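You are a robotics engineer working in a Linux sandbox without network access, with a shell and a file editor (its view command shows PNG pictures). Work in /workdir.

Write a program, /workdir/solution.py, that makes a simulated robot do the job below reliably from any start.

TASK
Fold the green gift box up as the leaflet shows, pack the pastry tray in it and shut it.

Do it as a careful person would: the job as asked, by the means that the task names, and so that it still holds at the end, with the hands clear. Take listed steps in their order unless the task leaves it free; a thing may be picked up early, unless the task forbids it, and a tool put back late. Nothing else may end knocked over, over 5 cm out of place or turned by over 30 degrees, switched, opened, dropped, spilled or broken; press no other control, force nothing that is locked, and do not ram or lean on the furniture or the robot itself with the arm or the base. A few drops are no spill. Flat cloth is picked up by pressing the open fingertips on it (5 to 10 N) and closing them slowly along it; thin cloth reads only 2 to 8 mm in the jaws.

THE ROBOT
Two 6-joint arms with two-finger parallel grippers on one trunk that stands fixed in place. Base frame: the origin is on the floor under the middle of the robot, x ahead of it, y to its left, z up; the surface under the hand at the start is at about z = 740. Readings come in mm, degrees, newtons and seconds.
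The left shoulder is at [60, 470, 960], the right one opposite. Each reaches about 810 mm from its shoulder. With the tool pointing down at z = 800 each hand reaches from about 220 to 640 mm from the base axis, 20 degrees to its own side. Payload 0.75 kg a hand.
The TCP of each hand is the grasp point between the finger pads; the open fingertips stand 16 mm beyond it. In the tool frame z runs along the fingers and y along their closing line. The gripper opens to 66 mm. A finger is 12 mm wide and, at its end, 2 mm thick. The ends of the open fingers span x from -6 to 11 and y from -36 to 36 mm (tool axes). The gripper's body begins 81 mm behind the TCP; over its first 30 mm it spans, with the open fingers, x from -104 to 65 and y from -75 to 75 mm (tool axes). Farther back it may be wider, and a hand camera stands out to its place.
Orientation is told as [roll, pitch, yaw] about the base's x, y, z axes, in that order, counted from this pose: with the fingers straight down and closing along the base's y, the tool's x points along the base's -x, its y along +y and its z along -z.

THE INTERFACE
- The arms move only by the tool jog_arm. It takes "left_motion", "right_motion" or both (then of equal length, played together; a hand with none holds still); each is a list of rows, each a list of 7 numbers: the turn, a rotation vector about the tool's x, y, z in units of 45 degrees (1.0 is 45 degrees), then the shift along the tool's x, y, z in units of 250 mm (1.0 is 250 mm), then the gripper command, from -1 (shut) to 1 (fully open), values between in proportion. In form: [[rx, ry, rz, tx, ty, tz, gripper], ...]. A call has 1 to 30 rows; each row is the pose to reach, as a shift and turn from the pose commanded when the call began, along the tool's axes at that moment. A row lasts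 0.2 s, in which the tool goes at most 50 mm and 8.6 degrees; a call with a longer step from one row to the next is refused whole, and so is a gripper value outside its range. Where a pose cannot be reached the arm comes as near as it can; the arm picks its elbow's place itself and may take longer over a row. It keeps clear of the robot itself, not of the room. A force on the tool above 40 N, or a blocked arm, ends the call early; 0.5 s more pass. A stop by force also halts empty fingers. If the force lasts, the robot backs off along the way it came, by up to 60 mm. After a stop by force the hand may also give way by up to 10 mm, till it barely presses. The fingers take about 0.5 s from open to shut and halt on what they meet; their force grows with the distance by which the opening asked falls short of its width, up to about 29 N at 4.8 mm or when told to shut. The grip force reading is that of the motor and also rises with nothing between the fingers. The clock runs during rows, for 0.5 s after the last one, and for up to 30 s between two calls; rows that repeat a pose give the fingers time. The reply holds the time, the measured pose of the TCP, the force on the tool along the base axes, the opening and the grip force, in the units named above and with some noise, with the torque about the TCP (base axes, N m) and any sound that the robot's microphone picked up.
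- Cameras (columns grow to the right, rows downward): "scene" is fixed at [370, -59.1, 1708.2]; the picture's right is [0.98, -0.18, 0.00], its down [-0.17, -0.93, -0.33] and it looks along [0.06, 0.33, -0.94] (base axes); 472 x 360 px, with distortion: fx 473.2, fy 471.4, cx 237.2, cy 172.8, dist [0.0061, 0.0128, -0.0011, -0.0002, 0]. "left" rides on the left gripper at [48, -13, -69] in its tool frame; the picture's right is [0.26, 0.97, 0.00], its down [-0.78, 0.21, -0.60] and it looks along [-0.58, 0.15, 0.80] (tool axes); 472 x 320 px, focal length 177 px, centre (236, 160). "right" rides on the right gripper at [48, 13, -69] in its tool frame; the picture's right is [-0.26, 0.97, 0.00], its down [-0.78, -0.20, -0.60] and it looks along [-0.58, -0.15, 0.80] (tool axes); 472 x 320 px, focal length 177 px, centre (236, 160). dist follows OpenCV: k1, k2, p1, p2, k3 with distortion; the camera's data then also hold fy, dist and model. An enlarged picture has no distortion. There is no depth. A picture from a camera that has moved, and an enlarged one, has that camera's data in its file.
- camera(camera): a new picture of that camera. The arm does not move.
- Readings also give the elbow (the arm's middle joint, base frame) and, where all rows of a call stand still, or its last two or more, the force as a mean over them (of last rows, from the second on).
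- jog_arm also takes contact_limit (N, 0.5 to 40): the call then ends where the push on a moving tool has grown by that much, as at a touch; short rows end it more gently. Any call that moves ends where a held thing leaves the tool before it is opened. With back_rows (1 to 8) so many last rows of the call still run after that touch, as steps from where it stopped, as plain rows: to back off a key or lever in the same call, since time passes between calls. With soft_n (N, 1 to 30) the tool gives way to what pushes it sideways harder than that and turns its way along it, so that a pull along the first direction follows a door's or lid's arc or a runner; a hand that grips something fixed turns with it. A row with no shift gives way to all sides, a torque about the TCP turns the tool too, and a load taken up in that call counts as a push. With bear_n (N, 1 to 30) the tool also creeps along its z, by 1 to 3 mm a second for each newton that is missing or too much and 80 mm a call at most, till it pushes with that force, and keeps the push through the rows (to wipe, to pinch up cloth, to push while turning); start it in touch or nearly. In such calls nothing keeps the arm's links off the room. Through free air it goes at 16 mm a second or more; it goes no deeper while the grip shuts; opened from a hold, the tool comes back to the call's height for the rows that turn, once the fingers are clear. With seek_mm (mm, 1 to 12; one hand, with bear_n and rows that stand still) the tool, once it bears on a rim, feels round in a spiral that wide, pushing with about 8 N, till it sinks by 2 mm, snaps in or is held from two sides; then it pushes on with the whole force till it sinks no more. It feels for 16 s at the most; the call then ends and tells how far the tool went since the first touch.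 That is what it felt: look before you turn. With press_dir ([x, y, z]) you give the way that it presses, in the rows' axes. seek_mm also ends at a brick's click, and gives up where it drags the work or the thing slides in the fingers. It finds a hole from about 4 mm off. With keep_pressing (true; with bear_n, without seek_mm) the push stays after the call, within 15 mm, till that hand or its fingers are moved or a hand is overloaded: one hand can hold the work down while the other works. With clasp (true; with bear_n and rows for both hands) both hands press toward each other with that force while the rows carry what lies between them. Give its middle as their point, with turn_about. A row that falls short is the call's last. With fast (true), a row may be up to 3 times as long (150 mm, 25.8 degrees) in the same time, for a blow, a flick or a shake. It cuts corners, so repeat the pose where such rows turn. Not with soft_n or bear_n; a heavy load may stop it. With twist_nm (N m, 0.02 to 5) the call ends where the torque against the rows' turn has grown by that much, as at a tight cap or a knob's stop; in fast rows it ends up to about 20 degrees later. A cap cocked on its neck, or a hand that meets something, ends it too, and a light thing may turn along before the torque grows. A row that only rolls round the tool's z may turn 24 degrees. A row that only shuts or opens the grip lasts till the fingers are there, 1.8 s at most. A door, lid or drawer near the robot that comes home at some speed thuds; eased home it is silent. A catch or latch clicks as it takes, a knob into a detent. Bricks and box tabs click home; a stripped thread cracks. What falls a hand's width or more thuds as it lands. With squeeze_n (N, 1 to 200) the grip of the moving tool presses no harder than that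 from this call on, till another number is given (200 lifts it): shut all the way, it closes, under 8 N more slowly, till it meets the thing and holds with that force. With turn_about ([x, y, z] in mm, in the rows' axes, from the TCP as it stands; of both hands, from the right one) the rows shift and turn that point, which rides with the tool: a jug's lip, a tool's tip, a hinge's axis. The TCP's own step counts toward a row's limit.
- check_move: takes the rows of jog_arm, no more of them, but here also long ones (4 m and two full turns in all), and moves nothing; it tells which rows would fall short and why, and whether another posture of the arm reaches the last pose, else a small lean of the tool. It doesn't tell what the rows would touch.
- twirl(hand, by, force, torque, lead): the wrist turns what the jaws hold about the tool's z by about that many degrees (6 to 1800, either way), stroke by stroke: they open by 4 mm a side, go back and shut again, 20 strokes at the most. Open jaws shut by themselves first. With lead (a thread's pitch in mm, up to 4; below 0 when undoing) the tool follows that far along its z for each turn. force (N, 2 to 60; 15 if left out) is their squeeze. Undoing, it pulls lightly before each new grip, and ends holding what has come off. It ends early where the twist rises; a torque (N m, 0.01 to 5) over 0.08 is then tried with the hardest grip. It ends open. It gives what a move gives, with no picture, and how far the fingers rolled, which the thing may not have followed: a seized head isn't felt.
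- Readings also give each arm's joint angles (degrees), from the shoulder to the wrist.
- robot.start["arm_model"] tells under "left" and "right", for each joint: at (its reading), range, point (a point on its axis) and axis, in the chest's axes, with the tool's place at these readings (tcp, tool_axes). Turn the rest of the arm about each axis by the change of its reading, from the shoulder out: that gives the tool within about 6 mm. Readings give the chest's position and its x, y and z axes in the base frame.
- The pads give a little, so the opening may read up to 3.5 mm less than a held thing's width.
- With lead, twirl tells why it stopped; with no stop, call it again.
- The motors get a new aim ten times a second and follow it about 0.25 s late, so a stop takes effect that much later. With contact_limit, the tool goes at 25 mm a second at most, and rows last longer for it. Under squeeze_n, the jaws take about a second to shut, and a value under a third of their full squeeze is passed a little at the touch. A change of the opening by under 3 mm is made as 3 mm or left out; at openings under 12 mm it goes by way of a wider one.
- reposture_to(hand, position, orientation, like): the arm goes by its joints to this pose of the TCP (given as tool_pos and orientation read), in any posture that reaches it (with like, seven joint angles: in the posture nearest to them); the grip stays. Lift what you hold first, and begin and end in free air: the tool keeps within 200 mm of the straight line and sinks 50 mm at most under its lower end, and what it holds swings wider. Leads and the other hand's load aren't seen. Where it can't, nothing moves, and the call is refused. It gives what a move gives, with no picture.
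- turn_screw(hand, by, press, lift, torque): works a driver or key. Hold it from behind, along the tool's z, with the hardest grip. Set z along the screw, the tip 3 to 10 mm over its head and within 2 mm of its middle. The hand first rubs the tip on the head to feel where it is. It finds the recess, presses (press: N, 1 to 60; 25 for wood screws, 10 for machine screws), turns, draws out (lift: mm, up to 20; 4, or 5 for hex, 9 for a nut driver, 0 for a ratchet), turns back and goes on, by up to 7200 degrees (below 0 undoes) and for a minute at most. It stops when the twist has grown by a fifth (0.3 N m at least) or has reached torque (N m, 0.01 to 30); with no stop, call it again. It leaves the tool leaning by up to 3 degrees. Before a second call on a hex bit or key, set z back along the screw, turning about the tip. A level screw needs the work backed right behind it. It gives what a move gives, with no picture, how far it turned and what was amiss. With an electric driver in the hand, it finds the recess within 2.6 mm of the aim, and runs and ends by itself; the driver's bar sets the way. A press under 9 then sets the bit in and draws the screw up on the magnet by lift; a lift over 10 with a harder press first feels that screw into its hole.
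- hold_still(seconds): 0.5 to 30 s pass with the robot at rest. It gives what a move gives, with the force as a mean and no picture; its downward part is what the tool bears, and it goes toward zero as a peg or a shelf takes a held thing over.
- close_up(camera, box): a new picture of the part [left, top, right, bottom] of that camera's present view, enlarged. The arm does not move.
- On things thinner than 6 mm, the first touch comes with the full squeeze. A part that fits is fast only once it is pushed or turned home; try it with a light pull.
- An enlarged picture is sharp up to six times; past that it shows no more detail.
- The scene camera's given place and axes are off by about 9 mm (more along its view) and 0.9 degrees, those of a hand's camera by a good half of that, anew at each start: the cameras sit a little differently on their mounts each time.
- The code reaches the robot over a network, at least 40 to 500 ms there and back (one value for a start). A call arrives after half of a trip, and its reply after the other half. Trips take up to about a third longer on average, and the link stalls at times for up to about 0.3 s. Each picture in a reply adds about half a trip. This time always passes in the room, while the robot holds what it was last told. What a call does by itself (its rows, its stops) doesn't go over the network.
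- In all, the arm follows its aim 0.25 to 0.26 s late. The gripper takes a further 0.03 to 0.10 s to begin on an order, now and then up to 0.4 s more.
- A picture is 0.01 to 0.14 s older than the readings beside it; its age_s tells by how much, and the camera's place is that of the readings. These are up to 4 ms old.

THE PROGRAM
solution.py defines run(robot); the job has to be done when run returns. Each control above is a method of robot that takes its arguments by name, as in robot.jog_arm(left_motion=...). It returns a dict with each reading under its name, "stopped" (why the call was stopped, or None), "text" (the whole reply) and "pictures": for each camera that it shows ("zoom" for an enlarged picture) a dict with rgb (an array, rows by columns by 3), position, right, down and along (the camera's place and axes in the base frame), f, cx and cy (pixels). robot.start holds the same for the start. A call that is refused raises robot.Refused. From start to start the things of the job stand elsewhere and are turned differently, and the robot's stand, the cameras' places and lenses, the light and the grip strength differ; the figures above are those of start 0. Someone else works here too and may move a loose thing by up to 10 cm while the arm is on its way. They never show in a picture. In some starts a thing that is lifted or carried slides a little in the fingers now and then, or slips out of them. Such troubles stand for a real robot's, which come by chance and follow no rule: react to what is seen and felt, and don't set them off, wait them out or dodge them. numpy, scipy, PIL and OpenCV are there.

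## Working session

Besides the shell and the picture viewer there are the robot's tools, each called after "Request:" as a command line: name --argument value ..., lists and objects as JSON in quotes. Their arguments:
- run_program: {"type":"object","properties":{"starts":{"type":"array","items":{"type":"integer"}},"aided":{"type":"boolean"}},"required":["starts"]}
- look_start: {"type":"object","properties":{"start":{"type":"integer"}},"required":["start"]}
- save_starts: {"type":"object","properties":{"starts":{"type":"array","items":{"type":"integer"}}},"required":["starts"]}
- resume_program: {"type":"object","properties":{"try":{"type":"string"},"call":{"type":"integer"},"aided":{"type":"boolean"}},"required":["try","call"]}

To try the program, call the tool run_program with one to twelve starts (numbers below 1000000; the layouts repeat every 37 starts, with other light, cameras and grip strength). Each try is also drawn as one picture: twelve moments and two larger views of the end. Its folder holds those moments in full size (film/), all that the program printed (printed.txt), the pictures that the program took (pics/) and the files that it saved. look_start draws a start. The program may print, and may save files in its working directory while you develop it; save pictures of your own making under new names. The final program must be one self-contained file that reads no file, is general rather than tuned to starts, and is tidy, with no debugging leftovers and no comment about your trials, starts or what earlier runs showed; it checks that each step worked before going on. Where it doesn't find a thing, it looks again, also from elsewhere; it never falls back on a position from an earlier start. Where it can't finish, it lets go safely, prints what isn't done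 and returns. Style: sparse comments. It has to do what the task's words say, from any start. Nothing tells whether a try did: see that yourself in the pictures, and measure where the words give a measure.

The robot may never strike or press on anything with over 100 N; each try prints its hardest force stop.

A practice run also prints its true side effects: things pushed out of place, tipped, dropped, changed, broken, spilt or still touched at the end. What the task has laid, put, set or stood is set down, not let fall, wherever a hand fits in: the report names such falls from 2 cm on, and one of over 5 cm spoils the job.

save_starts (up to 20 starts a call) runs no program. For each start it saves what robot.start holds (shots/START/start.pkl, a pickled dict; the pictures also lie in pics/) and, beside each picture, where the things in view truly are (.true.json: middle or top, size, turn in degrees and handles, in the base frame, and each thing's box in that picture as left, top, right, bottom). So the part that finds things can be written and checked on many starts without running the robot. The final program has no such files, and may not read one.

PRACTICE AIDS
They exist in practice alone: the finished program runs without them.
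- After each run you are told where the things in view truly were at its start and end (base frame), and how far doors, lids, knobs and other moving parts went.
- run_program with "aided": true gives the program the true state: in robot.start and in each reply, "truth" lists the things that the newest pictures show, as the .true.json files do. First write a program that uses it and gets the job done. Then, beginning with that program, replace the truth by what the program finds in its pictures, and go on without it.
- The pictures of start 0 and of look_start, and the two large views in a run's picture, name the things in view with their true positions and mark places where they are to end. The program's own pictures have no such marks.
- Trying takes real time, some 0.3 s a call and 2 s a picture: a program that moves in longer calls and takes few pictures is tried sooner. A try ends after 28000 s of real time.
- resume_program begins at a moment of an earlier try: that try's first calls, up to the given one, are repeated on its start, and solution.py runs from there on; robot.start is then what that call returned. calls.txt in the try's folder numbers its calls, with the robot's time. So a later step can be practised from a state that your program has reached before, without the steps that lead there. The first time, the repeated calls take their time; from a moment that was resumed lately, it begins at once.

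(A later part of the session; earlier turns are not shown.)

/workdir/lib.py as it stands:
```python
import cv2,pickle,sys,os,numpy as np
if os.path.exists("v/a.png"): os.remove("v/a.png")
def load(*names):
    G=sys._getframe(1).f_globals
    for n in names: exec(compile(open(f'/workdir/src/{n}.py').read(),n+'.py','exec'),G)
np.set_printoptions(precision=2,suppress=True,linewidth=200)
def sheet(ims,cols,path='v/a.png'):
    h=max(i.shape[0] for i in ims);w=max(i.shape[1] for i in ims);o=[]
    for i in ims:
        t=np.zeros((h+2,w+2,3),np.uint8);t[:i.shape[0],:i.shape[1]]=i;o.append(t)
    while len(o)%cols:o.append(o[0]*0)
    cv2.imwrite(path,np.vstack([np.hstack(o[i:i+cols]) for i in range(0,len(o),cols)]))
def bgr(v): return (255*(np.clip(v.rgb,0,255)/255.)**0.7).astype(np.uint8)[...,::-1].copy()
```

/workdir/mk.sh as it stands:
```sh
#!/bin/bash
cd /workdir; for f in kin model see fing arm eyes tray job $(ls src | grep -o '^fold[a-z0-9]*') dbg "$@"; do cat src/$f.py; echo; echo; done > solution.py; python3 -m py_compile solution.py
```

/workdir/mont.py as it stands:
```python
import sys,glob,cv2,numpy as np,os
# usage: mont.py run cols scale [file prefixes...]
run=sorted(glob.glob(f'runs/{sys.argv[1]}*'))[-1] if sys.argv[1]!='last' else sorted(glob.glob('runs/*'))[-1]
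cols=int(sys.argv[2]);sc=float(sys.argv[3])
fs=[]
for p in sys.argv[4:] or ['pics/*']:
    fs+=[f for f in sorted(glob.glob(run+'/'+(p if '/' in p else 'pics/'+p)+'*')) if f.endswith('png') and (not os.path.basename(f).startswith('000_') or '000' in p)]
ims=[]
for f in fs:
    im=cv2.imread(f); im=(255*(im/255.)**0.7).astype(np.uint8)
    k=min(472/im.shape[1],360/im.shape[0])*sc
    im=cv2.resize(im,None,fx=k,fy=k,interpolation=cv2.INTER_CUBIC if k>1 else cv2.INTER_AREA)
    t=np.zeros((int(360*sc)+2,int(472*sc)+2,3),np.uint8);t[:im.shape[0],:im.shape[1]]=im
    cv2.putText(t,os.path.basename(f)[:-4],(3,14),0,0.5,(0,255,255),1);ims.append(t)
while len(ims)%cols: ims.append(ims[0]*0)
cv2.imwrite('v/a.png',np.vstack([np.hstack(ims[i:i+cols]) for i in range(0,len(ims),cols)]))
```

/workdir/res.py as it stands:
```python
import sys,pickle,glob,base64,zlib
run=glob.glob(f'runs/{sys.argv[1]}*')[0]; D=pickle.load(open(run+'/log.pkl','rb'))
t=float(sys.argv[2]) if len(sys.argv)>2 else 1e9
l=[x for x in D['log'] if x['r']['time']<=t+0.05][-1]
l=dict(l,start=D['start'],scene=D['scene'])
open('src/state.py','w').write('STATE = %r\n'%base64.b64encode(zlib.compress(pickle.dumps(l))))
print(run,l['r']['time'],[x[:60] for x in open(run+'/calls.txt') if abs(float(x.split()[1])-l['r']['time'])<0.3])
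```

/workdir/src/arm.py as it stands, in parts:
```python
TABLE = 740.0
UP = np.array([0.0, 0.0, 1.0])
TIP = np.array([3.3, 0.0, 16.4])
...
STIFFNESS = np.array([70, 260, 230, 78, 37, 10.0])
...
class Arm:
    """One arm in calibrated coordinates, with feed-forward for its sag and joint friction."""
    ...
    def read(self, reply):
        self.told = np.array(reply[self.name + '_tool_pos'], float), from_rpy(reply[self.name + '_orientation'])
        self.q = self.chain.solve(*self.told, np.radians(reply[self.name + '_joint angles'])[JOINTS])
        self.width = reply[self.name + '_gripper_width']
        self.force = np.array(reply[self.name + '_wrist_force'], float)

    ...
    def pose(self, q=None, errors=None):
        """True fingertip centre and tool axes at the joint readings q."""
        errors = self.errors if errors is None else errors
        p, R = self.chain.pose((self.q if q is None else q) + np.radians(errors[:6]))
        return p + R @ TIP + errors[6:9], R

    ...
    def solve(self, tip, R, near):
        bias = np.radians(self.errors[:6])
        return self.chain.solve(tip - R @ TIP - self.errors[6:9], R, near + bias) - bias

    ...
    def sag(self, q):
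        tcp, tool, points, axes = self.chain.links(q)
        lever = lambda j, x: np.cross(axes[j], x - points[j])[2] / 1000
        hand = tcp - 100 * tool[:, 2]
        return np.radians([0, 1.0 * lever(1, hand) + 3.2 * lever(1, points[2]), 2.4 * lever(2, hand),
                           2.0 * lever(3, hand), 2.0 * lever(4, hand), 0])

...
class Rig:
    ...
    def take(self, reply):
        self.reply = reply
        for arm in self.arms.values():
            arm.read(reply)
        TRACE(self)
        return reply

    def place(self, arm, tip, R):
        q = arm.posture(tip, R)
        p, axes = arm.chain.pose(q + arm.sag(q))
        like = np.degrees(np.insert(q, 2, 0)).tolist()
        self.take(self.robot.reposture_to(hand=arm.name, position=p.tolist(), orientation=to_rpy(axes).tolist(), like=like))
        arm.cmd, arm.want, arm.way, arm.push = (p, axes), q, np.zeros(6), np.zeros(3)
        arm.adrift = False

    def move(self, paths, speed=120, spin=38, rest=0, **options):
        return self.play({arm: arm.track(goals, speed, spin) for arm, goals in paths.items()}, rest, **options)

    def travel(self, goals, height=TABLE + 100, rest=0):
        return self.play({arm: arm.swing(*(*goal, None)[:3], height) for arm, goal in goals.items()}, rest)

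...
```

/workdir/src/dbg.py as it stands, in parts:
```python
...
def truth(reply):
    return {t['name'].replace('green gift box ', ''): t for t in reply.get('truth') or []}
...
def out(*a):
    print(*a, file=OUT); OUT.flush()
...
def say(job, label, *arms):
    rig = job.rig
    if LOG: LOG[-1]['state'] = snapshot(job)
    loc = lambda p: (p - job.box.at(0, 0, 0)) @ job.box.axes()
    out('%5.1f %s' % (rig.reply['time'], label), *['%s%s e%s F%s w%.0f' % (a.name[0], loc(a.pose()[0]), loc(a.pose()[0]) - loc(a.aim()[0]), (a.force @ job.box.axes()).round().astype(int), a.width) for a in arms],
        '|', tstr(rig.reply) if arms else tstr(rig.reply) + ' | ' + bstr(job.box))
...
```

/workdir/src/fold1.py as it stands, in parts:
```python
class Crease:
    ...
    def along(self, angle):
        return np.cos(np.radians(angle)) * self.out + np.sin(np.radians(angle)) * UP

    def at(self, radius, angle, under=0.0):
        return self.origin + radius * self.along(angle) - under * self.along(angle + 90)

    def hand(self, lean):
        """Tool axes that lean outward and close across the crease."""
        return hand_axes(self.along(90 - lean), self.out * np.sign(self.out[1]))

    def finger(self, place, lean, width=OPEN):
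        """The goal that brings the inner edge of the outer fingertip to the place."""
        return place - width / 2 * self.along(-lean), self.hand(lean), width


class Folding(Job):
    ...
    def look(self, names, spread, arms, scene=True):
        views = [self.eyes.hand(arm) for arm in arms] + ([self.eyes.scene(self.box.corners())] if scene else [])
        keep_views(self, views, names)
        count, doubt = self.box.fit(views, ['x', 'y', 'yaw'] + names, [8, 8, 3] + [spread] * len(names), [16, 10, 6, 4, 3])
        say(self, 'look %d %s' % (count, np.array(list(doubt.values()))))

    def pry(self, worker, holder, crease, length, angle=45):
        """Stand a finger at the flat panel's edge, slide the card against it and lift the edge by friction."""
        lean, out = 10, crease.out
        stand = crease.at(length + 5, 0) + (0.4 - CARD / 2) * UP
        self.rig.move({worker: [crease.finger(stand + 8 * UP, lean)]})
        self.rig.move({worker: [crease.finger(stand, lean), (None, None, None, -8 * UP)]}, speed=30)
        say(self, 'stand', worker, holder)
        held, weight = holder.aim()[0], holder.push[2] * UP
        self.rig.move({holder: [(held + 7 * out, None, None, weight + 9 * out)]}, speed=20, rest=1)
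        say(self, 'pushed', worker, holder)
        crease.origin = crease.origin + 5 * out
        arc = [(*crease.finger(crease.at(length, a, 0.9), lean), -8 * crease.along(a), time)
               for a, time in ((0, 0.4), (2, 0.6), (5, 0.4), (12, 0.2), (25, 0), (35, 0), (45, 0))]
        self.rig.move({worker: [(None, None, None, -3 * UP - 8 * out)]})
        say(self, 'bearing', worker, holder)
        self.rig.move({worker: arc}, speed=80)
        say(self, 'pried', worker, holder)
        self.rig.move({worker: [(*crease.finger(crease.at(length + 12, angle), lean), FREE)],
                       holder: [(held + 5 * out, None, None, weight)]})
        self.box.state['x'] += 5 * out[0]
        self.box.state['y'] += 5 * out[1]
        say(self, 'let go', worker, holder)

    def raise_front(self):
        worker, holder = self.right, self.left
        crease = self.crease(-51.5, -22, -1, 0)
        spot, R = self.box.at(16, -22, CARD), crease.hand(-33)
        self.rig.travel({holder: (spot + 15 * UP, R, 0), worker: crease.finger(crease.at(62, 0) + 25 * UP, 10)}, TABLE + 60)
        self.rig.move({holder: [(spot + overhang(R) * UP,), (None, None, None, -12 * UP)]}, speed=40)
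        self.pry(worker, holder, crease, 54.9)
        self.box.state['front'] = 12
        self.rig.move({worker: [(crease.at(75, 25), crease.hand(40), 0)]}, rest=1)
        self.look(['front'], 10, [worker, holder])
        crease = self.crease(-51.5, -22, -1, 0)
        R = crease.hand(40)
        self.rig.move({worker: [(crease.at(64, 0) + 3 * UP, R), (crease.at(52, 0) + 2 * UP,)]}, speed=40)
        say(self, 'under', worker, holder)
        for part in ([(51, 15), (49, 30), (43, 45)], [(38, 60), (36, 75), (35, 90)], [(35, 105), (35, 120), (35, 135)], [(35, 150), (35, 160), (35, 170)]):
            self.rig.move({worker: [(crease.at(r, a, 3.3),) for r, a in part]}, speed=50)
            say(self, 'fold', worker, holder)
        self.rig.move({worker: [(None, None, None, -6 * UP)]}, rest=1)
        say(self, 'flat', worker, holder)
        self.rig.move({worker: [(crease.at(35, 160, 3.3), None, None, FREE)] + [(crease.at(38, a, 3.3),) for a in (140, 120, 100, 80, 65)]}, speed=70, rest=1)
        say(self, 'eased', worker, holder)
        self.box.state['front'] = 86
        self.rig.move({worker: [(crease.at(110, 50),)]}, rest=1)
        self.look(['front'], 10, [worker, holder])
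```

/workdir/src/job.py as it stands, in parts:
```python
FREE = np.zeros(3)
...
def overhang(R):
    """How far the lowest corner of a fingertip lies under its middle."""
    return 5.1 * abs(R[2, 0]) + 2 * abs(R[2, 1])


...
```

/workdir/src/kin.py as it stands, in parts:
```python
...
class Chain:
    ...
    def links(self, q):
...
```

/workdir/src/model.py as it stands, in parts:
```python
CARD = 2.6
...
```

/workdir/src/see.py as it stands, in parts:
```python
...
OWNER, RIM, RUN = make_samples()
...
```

```bash
cd /workdir && cat > an4.py <<'E'
from lib import *
import glob
load('kin','model','see','fing','arm')
run=glob.glob(f'runs/{sys.argv[1]}*')[0]; D=pickle.load(open(run+'/log.pkl','rb'))
name=sys.argv[2]
st=dict(D['start'])
arm=Arm(name,st)
for l in D['log']:
    r=l['r']
    if not float(sys.argv[3])<=r['time']<=float(sys.argv[4]): continue
    s=l['state']['arms'][name]; vars(arm).update(s)
    qc=arm.chain.solve(*arm.cmd,arm.q)
    d=np.degrees(qc-arm.q-arm.sag(arm.q))
    tcp,tool,points,axes=arm.chain.links(arm.q)
    J=np.cross(axes,tcp+tool@TIP-points)/1000
    print('%.1f'%r['time'],'defl',d,'way',arm.way.round(1),'ff',np.degrees(J@arm.push/STIFFNESS),'F',arm.force.round(0))
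print(np.degrees(arm.q)); print(J); print('C mm/N',1000*J.T@(J/STIFFNESS[:,None]))
E
python3 an4.py 022 right 80 100
```

```text
82.3 defl [ 0.39  0.84  0.44 -0.24  0.02  0.19] way [ 1.  1.  1.  1. -1. -1.] ff [0. 0. 0. 0. 0. 0.] F [-0.  1.  3.]
84.6 defl [ 0.38  0.85  0.22 -0.37  0.29  0.29] way [ 1.  1.  1.  1. -1. -1.] ff [0. 0. 0. 0. 0. 0.] F [1. 0. 3.]
85.7 defl [ 0.4   0.72  0.04  0.08 -0.61  0.22] way [ 1.  1. -1.  1. -1. -1.] ff [0. 0. 0. 0. 0. 0.] F [-6. -7.  3.]
86.9 defl [0.28 1.12 0.62 0.04 0.22 0.08] way [ 1.  1. -1.  1. -1. -1.] ff [ 0.    0.92  0.55 -0.1   0.41 -0.03] F [2. 1. 8.]
87.9 defl [ 0.29  1.75  1.09 -0.07  0.35  0.16] way [ 1.  1. -1.  1. -1. -1.] ff [ 0.    1.6   0.95 -0.18  0.71 -0.05] F [-1. -2. 11.]
89.1 defl [ 0.28  2.63  1.66 -0.09  0.68  0.16] way [ 1.  1. -1.  1. -1. -1.] ff [ 0.    2.52  1.5  -0.29  1.11 -0.08] F [ 3.  3. 17.]
90.4 defl [ 0.28  1.23  0.96  0.08 -0.01  0.19] way [ 1.  1. -1.  1. -1. -1.] ff [ 0.    1.15  0.68 -0.13  0.51 -0.04] F [ 2.  1. 10.]
92.0 defl [ 0.31  1.28  0.85 -0.04  0.12  0.31] way [ 1.  1. -1.  1. -1. -1.] ff [ 0.    1.15  0.68 -0.13  0.51 -0.04] F [1. 1. 8.]
93.5 defl [ 2.87  0.76 -0.32  1.2  -2.17 -0.03] way [ 1.  1. -1.  1. -1. -1.] ff [ 2.72  0.51 -0.31  0.71 -2.22  0.17] F [  0. -13.  12.]
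94.7 defl [ 2.83 -0.12 -0.9   1.42 -2.51 -0.11] way [ 1.  1. -1.  1. -1. -1.] ff [ 2.72 -0.41 -0.85  0.81 -2.65  0.2 ] F [ -7. -19.   7.]
95.6 defl [ 2.84 -1.17 -0.86  1.33 -2.06  0.07] way [ 1.  -0.5 -1.   0.8  0.5 -0.7] ff [ 2.72 -0.36 -0.83  0.8  -2.62  0.2 ] F [ -0. -11.  -3.]
97.2 defl [ 2.71 -1.39 -1.26  1.12 -0.21  0.23] way [ 1. -1. -1. -1.  1.  1.] ff [ 1.93  0.64 -0.03  0.52 -1.57  0.12] F [ 0. -9. -7.]
[50.56 41.12 82.05  5.87 48.02 50.06]
[[-0.42  0.32  0.  ]
 [-0.12 -0.15 -0.52]
 [-0.24 -0.29 -0.28]
 [-0.12  0.11  0.02]
 [-0.15 -0.16 -0.03]
 [ 0.    0.    0.  ]]
C mm/N [[ 3.56 -1.08  0.64]
 [-1.08  2.72  0.81]
 [ 0.64  0.81  1.44]]
```

View /workdir/v/a.png

```text
The path /workdir/v/a.png does not exist. Please provide a valid path.
```

```bash
cd /workdir && ls runs/022_start3/pics | tail -4; python3 mont.py last 1 2 'pics/*zoom'; ls v
```

```text
078_zoom.json
078_zoom.png
a.png
cal1.pkl
rect.npy
sc0.png
sc1.png
```

View /workdir/v/a.png

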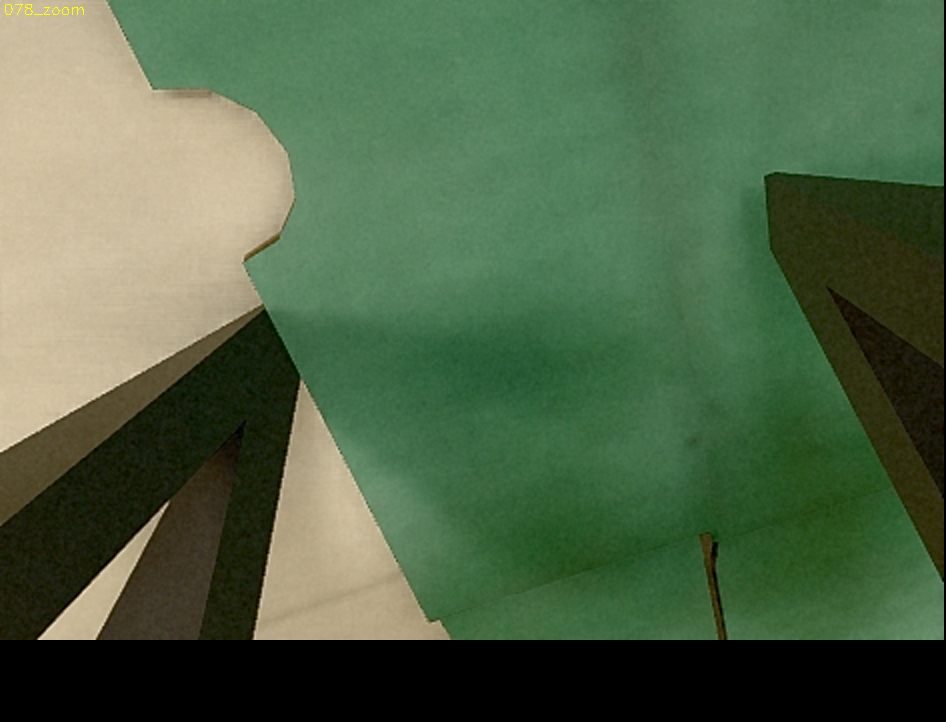

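```bash
cd /workdir
cat > src/e.py <<'E'
def script(job):
    self = job
    worker, holder = self.right, self.left
    crease = self.crease(-51.5, -30, -1, 0)
    spot, R = self.box.at(16, -30, CARD), crease.hand(-33)
    self.rig.travel({holder: (spot + 15 * UP, R, 0), worker: crease.finger(crease.at(62, 0) + 12 * UP, 10)}, TABLE + 60)
    self.rig.move({holder: [(spot + overhang(R) * UP,), (None, None, None, -20 * UP)]}, speed=40)
    o, length = crease.out, 54.9
    def state():
        p, R = worker.pose()
        c = p + np.sign(R[:, 1] @ o) * R[:, 1] * worker.width / 2
        T = truth(job.rig.reply)
        return '[r%.1f z%.1f F%.1f y%d]' % ((c - crease.origin) @ o, c[2] - TABLE, T['front wall']['now'], T['green gift box']['centre'][1])
    for lean, P, N, slow in ((10, 11, 4, 0.6), (10, 7, 3, 0.6), (10, 15, 5, 0.6), (0, 11, 4, 0.6), (-8, 11, 4, 0.6), (20, 11, 4, 0.6), (30, 11, 4, 0.6), (10, 11, 4, 0.1), (0, 11, 4, 0.1), (0, 7, 3, 0.6), (3, 5, 2, 0.6)):
        base = crease.at(length, 0) + (2 * np.sin(np.radians(max(lean, 0))) - CARD / 2) * UP
        log = []
        self.rig.move({worker: [(*crease.finger(base + 5 * o + 10 * UP, lean), FREE)]})
        self.rig.move({worker: [crease.finger(base + 4 * o, lean), (None, None, None, -10 * UP)]}, speed=30); log.append(state())
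        self.rig.move({worker: [(*crease.finger(base, lean), -N * UP - P * o)]}, speed=30); log.append(state())
        self.rig.move({worker: [(*crease.finger(base, lean), -P * o, slow / 2), (*crease.finger(base + 3 * UP, lean), None, slow), crease.finger(base + 10 * UP - 0.5 * o, lean)]}, speed=40); log.append(state())
        self.rig.move({worker: [(*crease.finger(base + 5 * o + 10 * UP, lean), FREE)]}); log.append(state())
        out(lean, P, N, slow, *log)
E
./mk.sh state e
```

```text
(no output)
```

Request:
resume_program --try "runs/019_start3" --call 51 --aided true

```text
start 3: the program ran to its end; ended at 164 s after 57 calls; force stops 1, the hardest at 40 N; side effects: none; picture: runs/023_start3/film.png
truly, at the start (base frame, mm): green gift box middle [316.0, 35.0, 741.0], turned -95.0 degrees; pastry tray middle [406.0, -260.0, 754.0], turned -105.0 degrees; green gift box inside top [320.0, 35.0, 743.0], turned -95.0 degrees; green gift box left outer wall middle [326.0, 151.0, 741.0], turned to -0.0 degrees (shut 90.0, open 0.0); green gift box left back ear middle [403.0, 136.0, 741.0], turned to 0.0 degrees (shut 90.0, open 0.0); green gift box left wall top middle [329.0, 182.0, 741.0], turned to -0.0 degrees (shut 90.0, open 0.0); green gift box back wall middle [395.0, 29.0, 741.0], turned to -0.0 degrees (shut 90.0, open 0.0); green gift box left front ear middle [248.0, 149.0, 741.0], turned to -0.0 degrees (shut 90.0, open 0.0); green gift box left inner wall middle [331.0, 212.0, 741.0], turned to -0.0 degrees (shut 90.0, open 0.0); green gift box front wall middle [238.0, 42.0, 741.0], turned to 0.0 degrees (shut 90.0, open 0.0); green gift box left lid wing middle [481.0, 118.0, 741.0], turned to 0.0 degrees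 (shut 90.0, open 0.0); green gift box lid middle [472.0, 22.0, 741.0], turned to -0.0 degrees (shut 90.0, open 0.0); green gift box right outer wall middle [306.0, -80.0, 741.0], turned to -0.0 degrees (shut 90.0, open 0.0); green gift box right back ear middle [384.0, -78.0, 741.0], turned to 0.0 degrees (shut 90.0, open 0.0); green gift box right front ear middle [230.0, -65.0, 741.0], turned to -0.0 degrees (shut 90.0, open 0.0); green gift box right wall top middle [303.0, -111.0, 741.0], turned to -0.0 degrees (shut 90.0, open 0.0)
truly, at the end (base frame, mm): green gift box middle [366.0, 27.0, 742.0], turned -1.0 degrees; pastry tray middle [486.0, -326.0, 754.0], turned -90.0 degrees; green gift box inside top [366.0, 31.0, 743.0], turned -1.0 degrees; green gift box front wall middle [365.0, -52.0, 742.0], turned to 0.1 degrees (shut 90.0, open 0.0); green gift box back wall middle [367.0, 106.0, 742.0], turned to 0.1 degrees (shut 90.0, open 0.0); green gift box right outer wall middle [482.0, 25.0, 742.0], turned to 0.3 degrees (shut 90.0, open 0.0); green gift box right front ear middle [472.0, -53.0, 742.0], turned to 0.1 degrees (shut 90.0, open 0.0); green gift box right back ear middle [475.0, 103.0, 742.0], turned to 0.5 degrees (shut 90.0, open 0.0); green gift box right wall top middle [513.0, 24.0, 742.0], turned to -0.0 degrees (shut 90.0, open 0.0); green gift box left front ear middle [258.0, -49.0, 742.0], turned to 0.2 degrees (shut 90.0, open 0.0); green gift box right inner wall middle [543.0, 24.0, 742.0], turned to 0.1 degrees (shut 90.0, open 0.0); green gift box lid middle [369.0, 183.0, 742.0], turned to -0.1 degrees (shut 90.0, open 0.0); green gift box left outer wall middle [250.0, 28.0, 742.0], turned to 0.0 degrees (shut 90.0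, open 0.0); green gift box left back ear middle [260.0, 106.0, 742.0], turned to 0.4 degrees (shut 90.0, open 0.0); green gift box right lid wing middle [465.0, 182.0, 742.0], turned to 0.4 degrees (shut 90.0, open 0.0); green gift box left wall top middle [219.0, 29.0, 742.0], turned to -0.0 degrees (shut 90.0, open 0.0)
truly, parts that move: green gift box left outer wall turns from 90 (shut) to 0 (open) degrees: -0 at the start, -0 to 0.1 on the way, 0 at the end; green gift box left back ear turns from 90 (shut) to 0 (open) degrees: 0 at the start, 0 to 0.4 on the way, 0.4 at the end; green gift box left wall top turns from 90 (shut) to 0 (open) degrees: -0 at the start, -0 to -0 on the way, -0 at the end; green gift box back wall turns from 90 (shut) to 0 (open) degrees: -0 at the start, -0 to 0.2 on the way, 0.1 at the end; green gift box left front ear turns from 90 (shut) to 0 (open) degrees: -0 at the start, -0 to 0.2 on the way, 0.2 at the end; green gift box left inner wall turns from 90 (shut) to 0 (open) degrees: -0 at the start, -0 to -0 on the way, -0 at the end; green gift box front wall turns from 90 (shut) to 0 (open) degrees: 0 at the start, 0 to 4.7 on the way, 0.1 at the end; green gift box left lid wing turns from 90 (shut) to 0 (open) degrees: 0 at the start, 0 to 0.2 on the way, 0.2 at the end
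```

```bash
cd /workdir; ./lg
```

```text
== runs/023_start3
10 11 4 0.6 [r58.1 z-0.3 F0.2 y12] [r54.5 z-0.2 F0.2 y12] [r53.8 z2.7 F3.0 y13] [r59.6 z8.9 F0.6 y13]
10 7 3 0.6 [r59.1 z-0.5 F0.6 y13] [r54.2 z-0.1 F0.4 y13] [r54.0 z3.9 F4.7 y13] [r59.6 z8.4 F0.5 y13]
   !! stopped in row 4 (left hand): the force on the tool passed its limit at 40 N (the readings []
10 15 5 0.6 [r59.3 z-0.6 F0.5 y13] [r53.4 z-0.1 F0.6 y13] [r48.7 z1.5 F1.2 y20] [r57.7 z18.9 F1.2 y20]
0 11 4 0.6 [r57.3 z3.5 F1.2 y20] [r43.6 z2.6 F0.0 y21] [r43.3 z5.4 F-0.0 y21] [r57.4 z17.9 F-0.0 y21]
-8 11 4 0.6 [r51.9 z9.5 F0.0 y20] [r45.2 z8.8 F0.1 y25] [r44.3 z9.1 F0.1 y27] [r56.7 z16.4 F0.1 y27]
20 11 4 0.6 [r60.9 z1.1 F0.1 y27] [r32.3 z9.3 F0.1 y27] [r26.7 z27.8 F0.1 y27] [r56.8 z18.7 F0.1 y27]
30 11 4 0.6 [r60.2 z1.4 F0.1 y27] [r35.5 z7.8 F0.1 y27] [r29.7 z28.0 F0.1 y27] [r56.9 z18.9 F0.1 y27]
10 11 4 0.1 [r59.3 z2.7 F0.1 y27] [r27.3 z10.9 F0.1 y27] [r22.8 z26.9 F0.1 y27] [r56.0 z19.0 F0.1 y27]
0 11 4 0.1 [r58.5 z2.8 F0.1 y27] [r43.3 z2.2 F0.1 y27] [r43.9 z5.3 F0.1 y27] [r56.0 z18.3 F0.1 y27]
0 7 3 0.6 [r57.9 z2.9 F0.1 y27] [r46.7 z5.2 F0.1 y27] [r47.8 z7.1 F0.1 y27] [r56.9 z17.5 F0.1 y27]
3 5 2 0.6 [r58.7 z1.2 F0.1 y27] [r42.8 z7.3 F0.1 y27] [r42.0 z16.4 F0.1 y27] [r56.9 z17.9 F0.1 y27]
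```

```bash
cd /workdir
python3 - <<'E'
s=open('/workdir/src/fold1.py').read()
i=s.index("    def pry("); j=s.index("    def raise_front")
s=s[:i]+'''    def pry(self, worker, crease, length, angle=40):
        """Slide a finger along the table against the flat panel's edge and lift the edge by friction."""
        lean, out = 10, crease.out
        edge = lambda a, gap=0: crease.finger(crease.at(length + gap, a, 0.9), lean)
        force = lambda a, lift: -8 * crease.along(a) + lift * crease.along(a + 90)
        self.rig.move({worker: [edge(8, 6)]})
        self.rig.move({worker: [edge(0, 4), (None, None, None, -10 * UP), (*edge(0), force(0, -3), 0.8)]}, speed=30)
        say(self, 'bearing', worker)
        self.rig.move({worker: [(*edge(0), force(0, 0), 0.3), (*edge(3), force(3, 1), 0.6)]
                       + [(*edge(a), force(a, 3)) for a in np.linspace(10, angle, 4)]}, speed=80, rest=1)
        say(self, 'pried', worker)
        self.rig.move({worker: [(*edge(angle - 10, 14), FREE)]})
        say(self, 'let go', worker)

'''+s[j:]
s=s.replace("self.pry(worker, holder, crease, 54.9)","self.pry(worker, crease, 54.9)").replace("-12 * UP)]}, speed=40)","-14 * UP)]}, speed=40)").replace("-22","-28")
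s=s.replace("(crease.at(64, 0) + 3 * UP, R), (crease.at(52, 0) + 2 * UP,)","(crease.at(64, 0) + 1 * UP, R), (crease.at(52, 0) + 0 * UP,)")
open('/workdir/src/fold1.py','w').write(s)
E
cat > src/e.py <<'E'
def script(job):
    job.raise_front()
E
./mk.sh state e
```

```text
(no output)
```

Request:
resume_program --try "runs/019_start3" --call 51 --aided true

```text
start 3: the program ran to its end; ended at 105 s after 21 calls; force stops 0; side effects: gift box is still touched; picture: runs/024_start3/film.png
truly, at the start (base frame, mm): green gift box middle [316.0, 35.0, 741.0], turned -95.0 degrees; pastry tray middle [406.0, -260.0, 754.0], turned -105.0 degrees; green gift box inside top [320.0, 35.0, 743.0], turned -95.0 degrees; green gift box left outer wall middle [326.0, 151.0, 741.0], turned to -0.0 degrees (shut 90.0, open 0.0); green gift box left back ear middle [403.0, 136.0, 741.0], turned to 0.0 degrees (shut 90.0, open 0.0); green gift box left wall top middle [329.0, 182.0, 741.0], turned to -0.0 degrees (shut 90.0, open 0.0); green gift box back wall middle [395.0, 29.0, 741.0], turned to -0.0 degrees (shut 90.0, open 0.0); green gift box left front ear middle [248.0, 149.0, 741.0], turned to -0.0 degrees (shut 90.0, open 0.0); green gift box left inner wall middle [331.0, 212.0, 741.0], turned to -0.0 degrees (shut 90.0, open 0.0); green gift box front wall middle [238.0, 42.0, 741.0], turned to 0.0 degrees (shut 90.0, open 0.0); green gift box left lid wing middle [481.0, 118.0, 741.0], turned to 0.0 degrees (shut 90.0, open 0.0); green gift box lid middle [472.0, 22.0, 741.0], turned to -0.0 degrees (shut 90.0, open 0.0); green gift box right outer wall middle [306.0, -80.0, 741.0], turned to -0.0 degrees (shut 90.0, open 0.0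); green gift box right back ear middle [384.0, -78.0, 741.0], turned to 0.0 degrees (shut 90.0, open 0.0); green gift box right front ear middle [230.0, -65.0, 741.0], turned to -0.0 degrees (shut 90.0, open 0.0); green gift box right wall top middle [303.0, -111.0, 741.0], turned to -0.0 degrees (shut 90.0, open 0.0)
truly, at the end (base frame, mm): green gift box middle [366.0, 17.0, 741.0], turned 2.0 degrees; pastry tray middle [486.0, -326.0, 754.0], turned -90.0 degrees; green gift box inside top [366.0, 21.0, 743.0], turned 2.0 degrees; green gift box back wall middle [364.0, 97.0, 742.0], turned to 0.1 degrees (shut 90.0, open 0.0); green gift box right outer wall middle [482.0, 21.0, 742.0], turned to 0.1 degrees (shut 90.0, open 0.0); green gift box front wall middle [368.0, -41.0, 768.0], turned to 75.5 degrees (shut 90.0, open 0.0); green gift box right back ear middle [471.0, 98.0, 742.0], turned to 0.4 degrees (shut 90.0, open 0.0); green gift box right front ear middle [475.0, -39.0, 766.0], turned to -4.9 degrees (shut 90.0, open 0.0); green gift box right wall top middle [513.0, 22.0, 742.0], turned to -0.1 degrees (shut 90.0, open 0.0); green gift box lid middle [361.0, 174.0, 742.0], turned to -0.1 degrees (shut 90.0, open 0.0); green gift box right inner wall middle [543.0, 23.0, 742.0], turned to 0.1 degrees (shut 90.0, open 0.0); green gift box right lid wing middle [458.0, 177.0, 742.0], turned to 0.4 degrees (shut 90.0, open 0.0); green gift box left back ear middle [257.0, 92.0, 742.0], turned to 0.5 degrees (shut 90.0, open 0.0); green gift box left outer wall middle [250.0, 14.0, 742.0], turned to 0.0 degrees (shut 90.0, open 0.0); green gift box left front ear middle [261.0, -46.0, 766.0], turned to -4.9 degrees (shut 90.0, open 0.0); green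 gift box left wall top middle [220.0, 13.0, 742.0], turned to 0.0 degrees (shut 90.0, open 0.0)
truly, parts that move: green gift box left outer wall turns from 90 (shut) to 0 (open) degrees: -0 at the start, -0 to 0.4 on the way, 0 at the end; green gift box left back ear turns from 90 (shut) to 0 (open) degrees: 0 at the start, 0 to 0.5 on the way, 0.5 at the end; green gift box left wall top turns from 90 (shut) to 0 (open) degrees: -0 at the start, -0 to -0 on the way, 0 at the end; green gift box back wall turns from 90 (shut) to 0 (open) degrees: -0 at the start, -0 to 0.2 on the way, 0.1 at the end; green gift box left front ear turns from 90 (shut) to 0 (open) degrees: -0 at the start, -17.7 to 0.2 on the way, -4.9 at the end; green gift box left inner wall turns from 90 (shut) to 0 (open) degrees: -0 at the start, -0 to -0 on the way, -0 at the end; green gift box front wall turns from 90 (shut) to 0 (open) degrees: 0 at the start, 0 to 143.1 on the way, 75.5 at the end; green gift box left lid wing turns from 90 (shut) to 0 (open) degrees: 0 at the start, 0 to 0.2 on the way, 0.2 at the end
```

```bash
cd /workdir; ./lg
```

```text
== runs/024_start3
 87.5 bearing r[-73.1 -29.    5.6] e[ 0.8 -1.  -0.6] F[-19   8   6] w66 | box 359,13,741 y88 t0 
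 89.7 pried r[-64.5 -30.5  34.8] e[-2.9 -2.5 -6.9] F[-12   1  -4] w66 | box 360,13,741 y88 t0 F=32
 90.8 let go r[-78.5 -27.4  38.7] e[ 0.7  0.6 -2. ] F[10 -6 -4] w66 | box 360,13,741 y88 t0 F=11
 92.4 look 403 [0.3 0.2 0.1 0.3] | box 360,13,741 y88 t0 F=11 | est 355.5,9.9 y88.2 F=12
 94.5 under r[-103.9  -30.5    3.1] e[-0.4 -2.5  1.8] F[-5  6  4] w0 l[ 16.7 -28.8   3.4] e[ 1.  -1.5 -0.3] F[ 5  5 15] w0 | box 360,13,741 y88 t0 F=11
 95.9 fold r[-96.6 -32.9  21.7] e[-12.4  -4.9  -7.7] F[-9  3 -4] w0 l[ 17.5 -30.3   3.3] e[ 1.9 -3.  -0.4] F[ 6  3 16] w0 | box 362,14,741 y89 t0 F=31
 97.3 fold r[-62.3 -42.   40.6] e[ -7.5 -14.    4.3] F[-10   3   7] w0 l[ 21.1 -33.7   3.6] e[ 5.4 -6.4 -0.1] F[ 7  1 14] w0 | box 366,17,741 y92 t0 F=70
 98.5 fold r[-37.3 -41.2  30.5] e[ -8.3 -13.2   2.1] F[-11   5   5] w0 l[ 21.1 -33.7   3.5] e[ 5.4 -6.4 -0.2] F[ 7  2 16] w0 | box 366,17,741 y92 t0 F=108
 99.6 fold r[-24.  -42.5  20.6] e[ -6.4 -14.5  10. ] F[-16   7  15] w0 l[ 21.2 -33.9   3.5] e[ 5.5 -6.6 -0.2] F[ 6  2 15] w0 | box 366,17,741 y92 t0 RFe=-6 LFe=-6 F=139
100.8 flat r[-22.7 -42.5  19. ] e[ -5.1 -14.5   8.4] F[-13   5  16] w0 l[ 21.1 -33.9   3.5] e[ 5.4 -6.6 -0.2] F[ 6  1 15] w0 | box 366,18,741 y92 t0 RFe=-18 LFe=-18 F=143
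103.0 eased r[-70.9 -27.3  32.9] e[-0.3  0.7 -1.4] F[ 5 -5 -6] w0 l[ 21.  -33.9   3.6] e[ 5.3 -6.6 -0.1] F[ 7  2 16] w0 | box 366,17,741 y92 t0 RFe=-5 LFe=-5 F=76
104.6 look 353 [0.3 0.2 0.1 0.4] | box 366,17,741 y92 t0 RFe=-5 LFe=-5 F=76 | est 361.8,14.1 y91.7 F=76
```

```bash
cd /workdir
python3 res.py 024 92.4; cat > src/e.py <<'E'
def script(job):
    self = job
    worker, holder = self.right, self.left
    self.look(['front'], 10, [worker, holder])
    crease = self.crease(-51.5, -28, -1, 0)
    R = crease.hand(40)
    self.rig.move({worker: [(crease.at(64, 0) + 1 * UP, R), (crease.at(52, 0),)]}, speed=40)
    T = lambda a, n: n * crease.along(a + 90)
    def go(label, *goals, **k):
        self.rig.move({worker: goals}, **{'speed': 50, **k}); say(self, label, worker)
        p = worker.pose()[0] - crease.origin
        return p
    G = lambda r, a, n: (crease.at(r, a, 3.3), None, None, T(a, n))
    go('lift', G(52, 8, 2), G(52, 20, 3), G(51, 35, 3), G(48, 50, 3))
    go('90', G(45, 65, 3), G(44, 80, 4), G(44, 90, 4))
    go('120', G(44, 105, 4), G(44, 120, 5))
    go('135', G(44, 135, 5))
    back = lambda: go('back', *[G(44, a, n) for a, n in ((120, 4), (100, 2), (80, 0), (55, 0))])
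    fore = lambda: go('135', *[G(44, a, n) for a, n in ((80, 1), (100, 3), (120, 5), (135, 5))])
    back(); fore(); back(); fore()
    self.rig.take(self.robot.hold_still(seconds=15)); say(self, 'held', worker)
    back(); fore()
    for a in (145, 155, 165):
        go(str(a), G(44, a, 7))
    go('hard', G(44, 165, 11))
    go('ease', G(44, 150, 7), G(44, 135, 5))
    back()
E
./mk.sh state e
```

```text
runs/024_start3 92.4 ['58 92.4 s jog_arm\n', '59 92.5 s camera\n', '60 92.6 s camera\n', '61 92.7 s close_up\n']
```

```bash
cd /workdir && ls && cat src/e.py && wc -l src/*.py
```

```text
__pycache__
an1.py
an2.py
an3.py
an4.py
cal1.py
cal2.py
f1.py
f2.py
geo.py
lg
lib.py
mk.sh
mont.py
outl.py
pics
rect.py
res.py
runs
shots
solution.py
src
start0
t1.py
t2.py
t3.py
top.py
v
def script(job):
    self = job
    worker, holder = self.right, self.left
    self.look(['front'], 10, [worker, holder])
    crease = self.crease(-51.5, -28, -1, 0)
    R = crease.hand(40)
    self.rig.move({worker: [(crease.at(64, 0) + 1 * UP, R), (crease.at(52, 0),)]}, speed=40)
    T = lambda a, n: n * crease.along(a + 90)
    def go(label, *goals, **k):
        self.rig.move({worker: goals}, **{'speed': 50, **k}); say(self, label, worker)
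        p = worker.pose()[0] - crease.origin
        return p
    G = lambda r, a, n: (crease.at(r, a, 3.3), None, None, T(a, n))
    go('lift', G(52, 8, 2), G(52, 20, 3), G(51, 35, 3), G(48, 50, 3))
    go('90', G(45, 65, 3), G(44, 80, 4), G(44, 90, 4))
    go('120', G(44, 105, 4), G(44, 120, 5))
    go('135', G(44, 135, 5))
    back = lambda: go('back', *[G(44, a, n) for a, n in ((120, 4), (100, 2), (80, 0), (55, 0))])
    fore = lambda: go('135', *[G(44, a, n) for a, n in ((80, 1), (100, 3), (120, 5), (135, 5))])
    back(); fore(); back(); fore()
    self.rig.take(self.robot.hold_still(seconds=15)); say(self, 'held', worker)
    back(); fore()
    for a in (145, 155, 165):
        go(str(a), G(44, a, 7))
    go('hard', G(44, 165, 11))
    go('ease', G(44, 150, 7), G(44, 135, 5))
    back()
  199 src/arm.py
  127 src/arm_old.py
   67 src/dbg.py
   27 src/e.py
   21 src/e2.py
   28 src/e3.py
   35 src/e4.py
  126 src/eyes.py
   38 src/fing.py
   69 src/fold1.py
  187 src/job.py
   75 src/kin.py
   70 src/model.py
  129 src/see.py
    1 src/state.py
   47 src/tray.py
 1246 total
```

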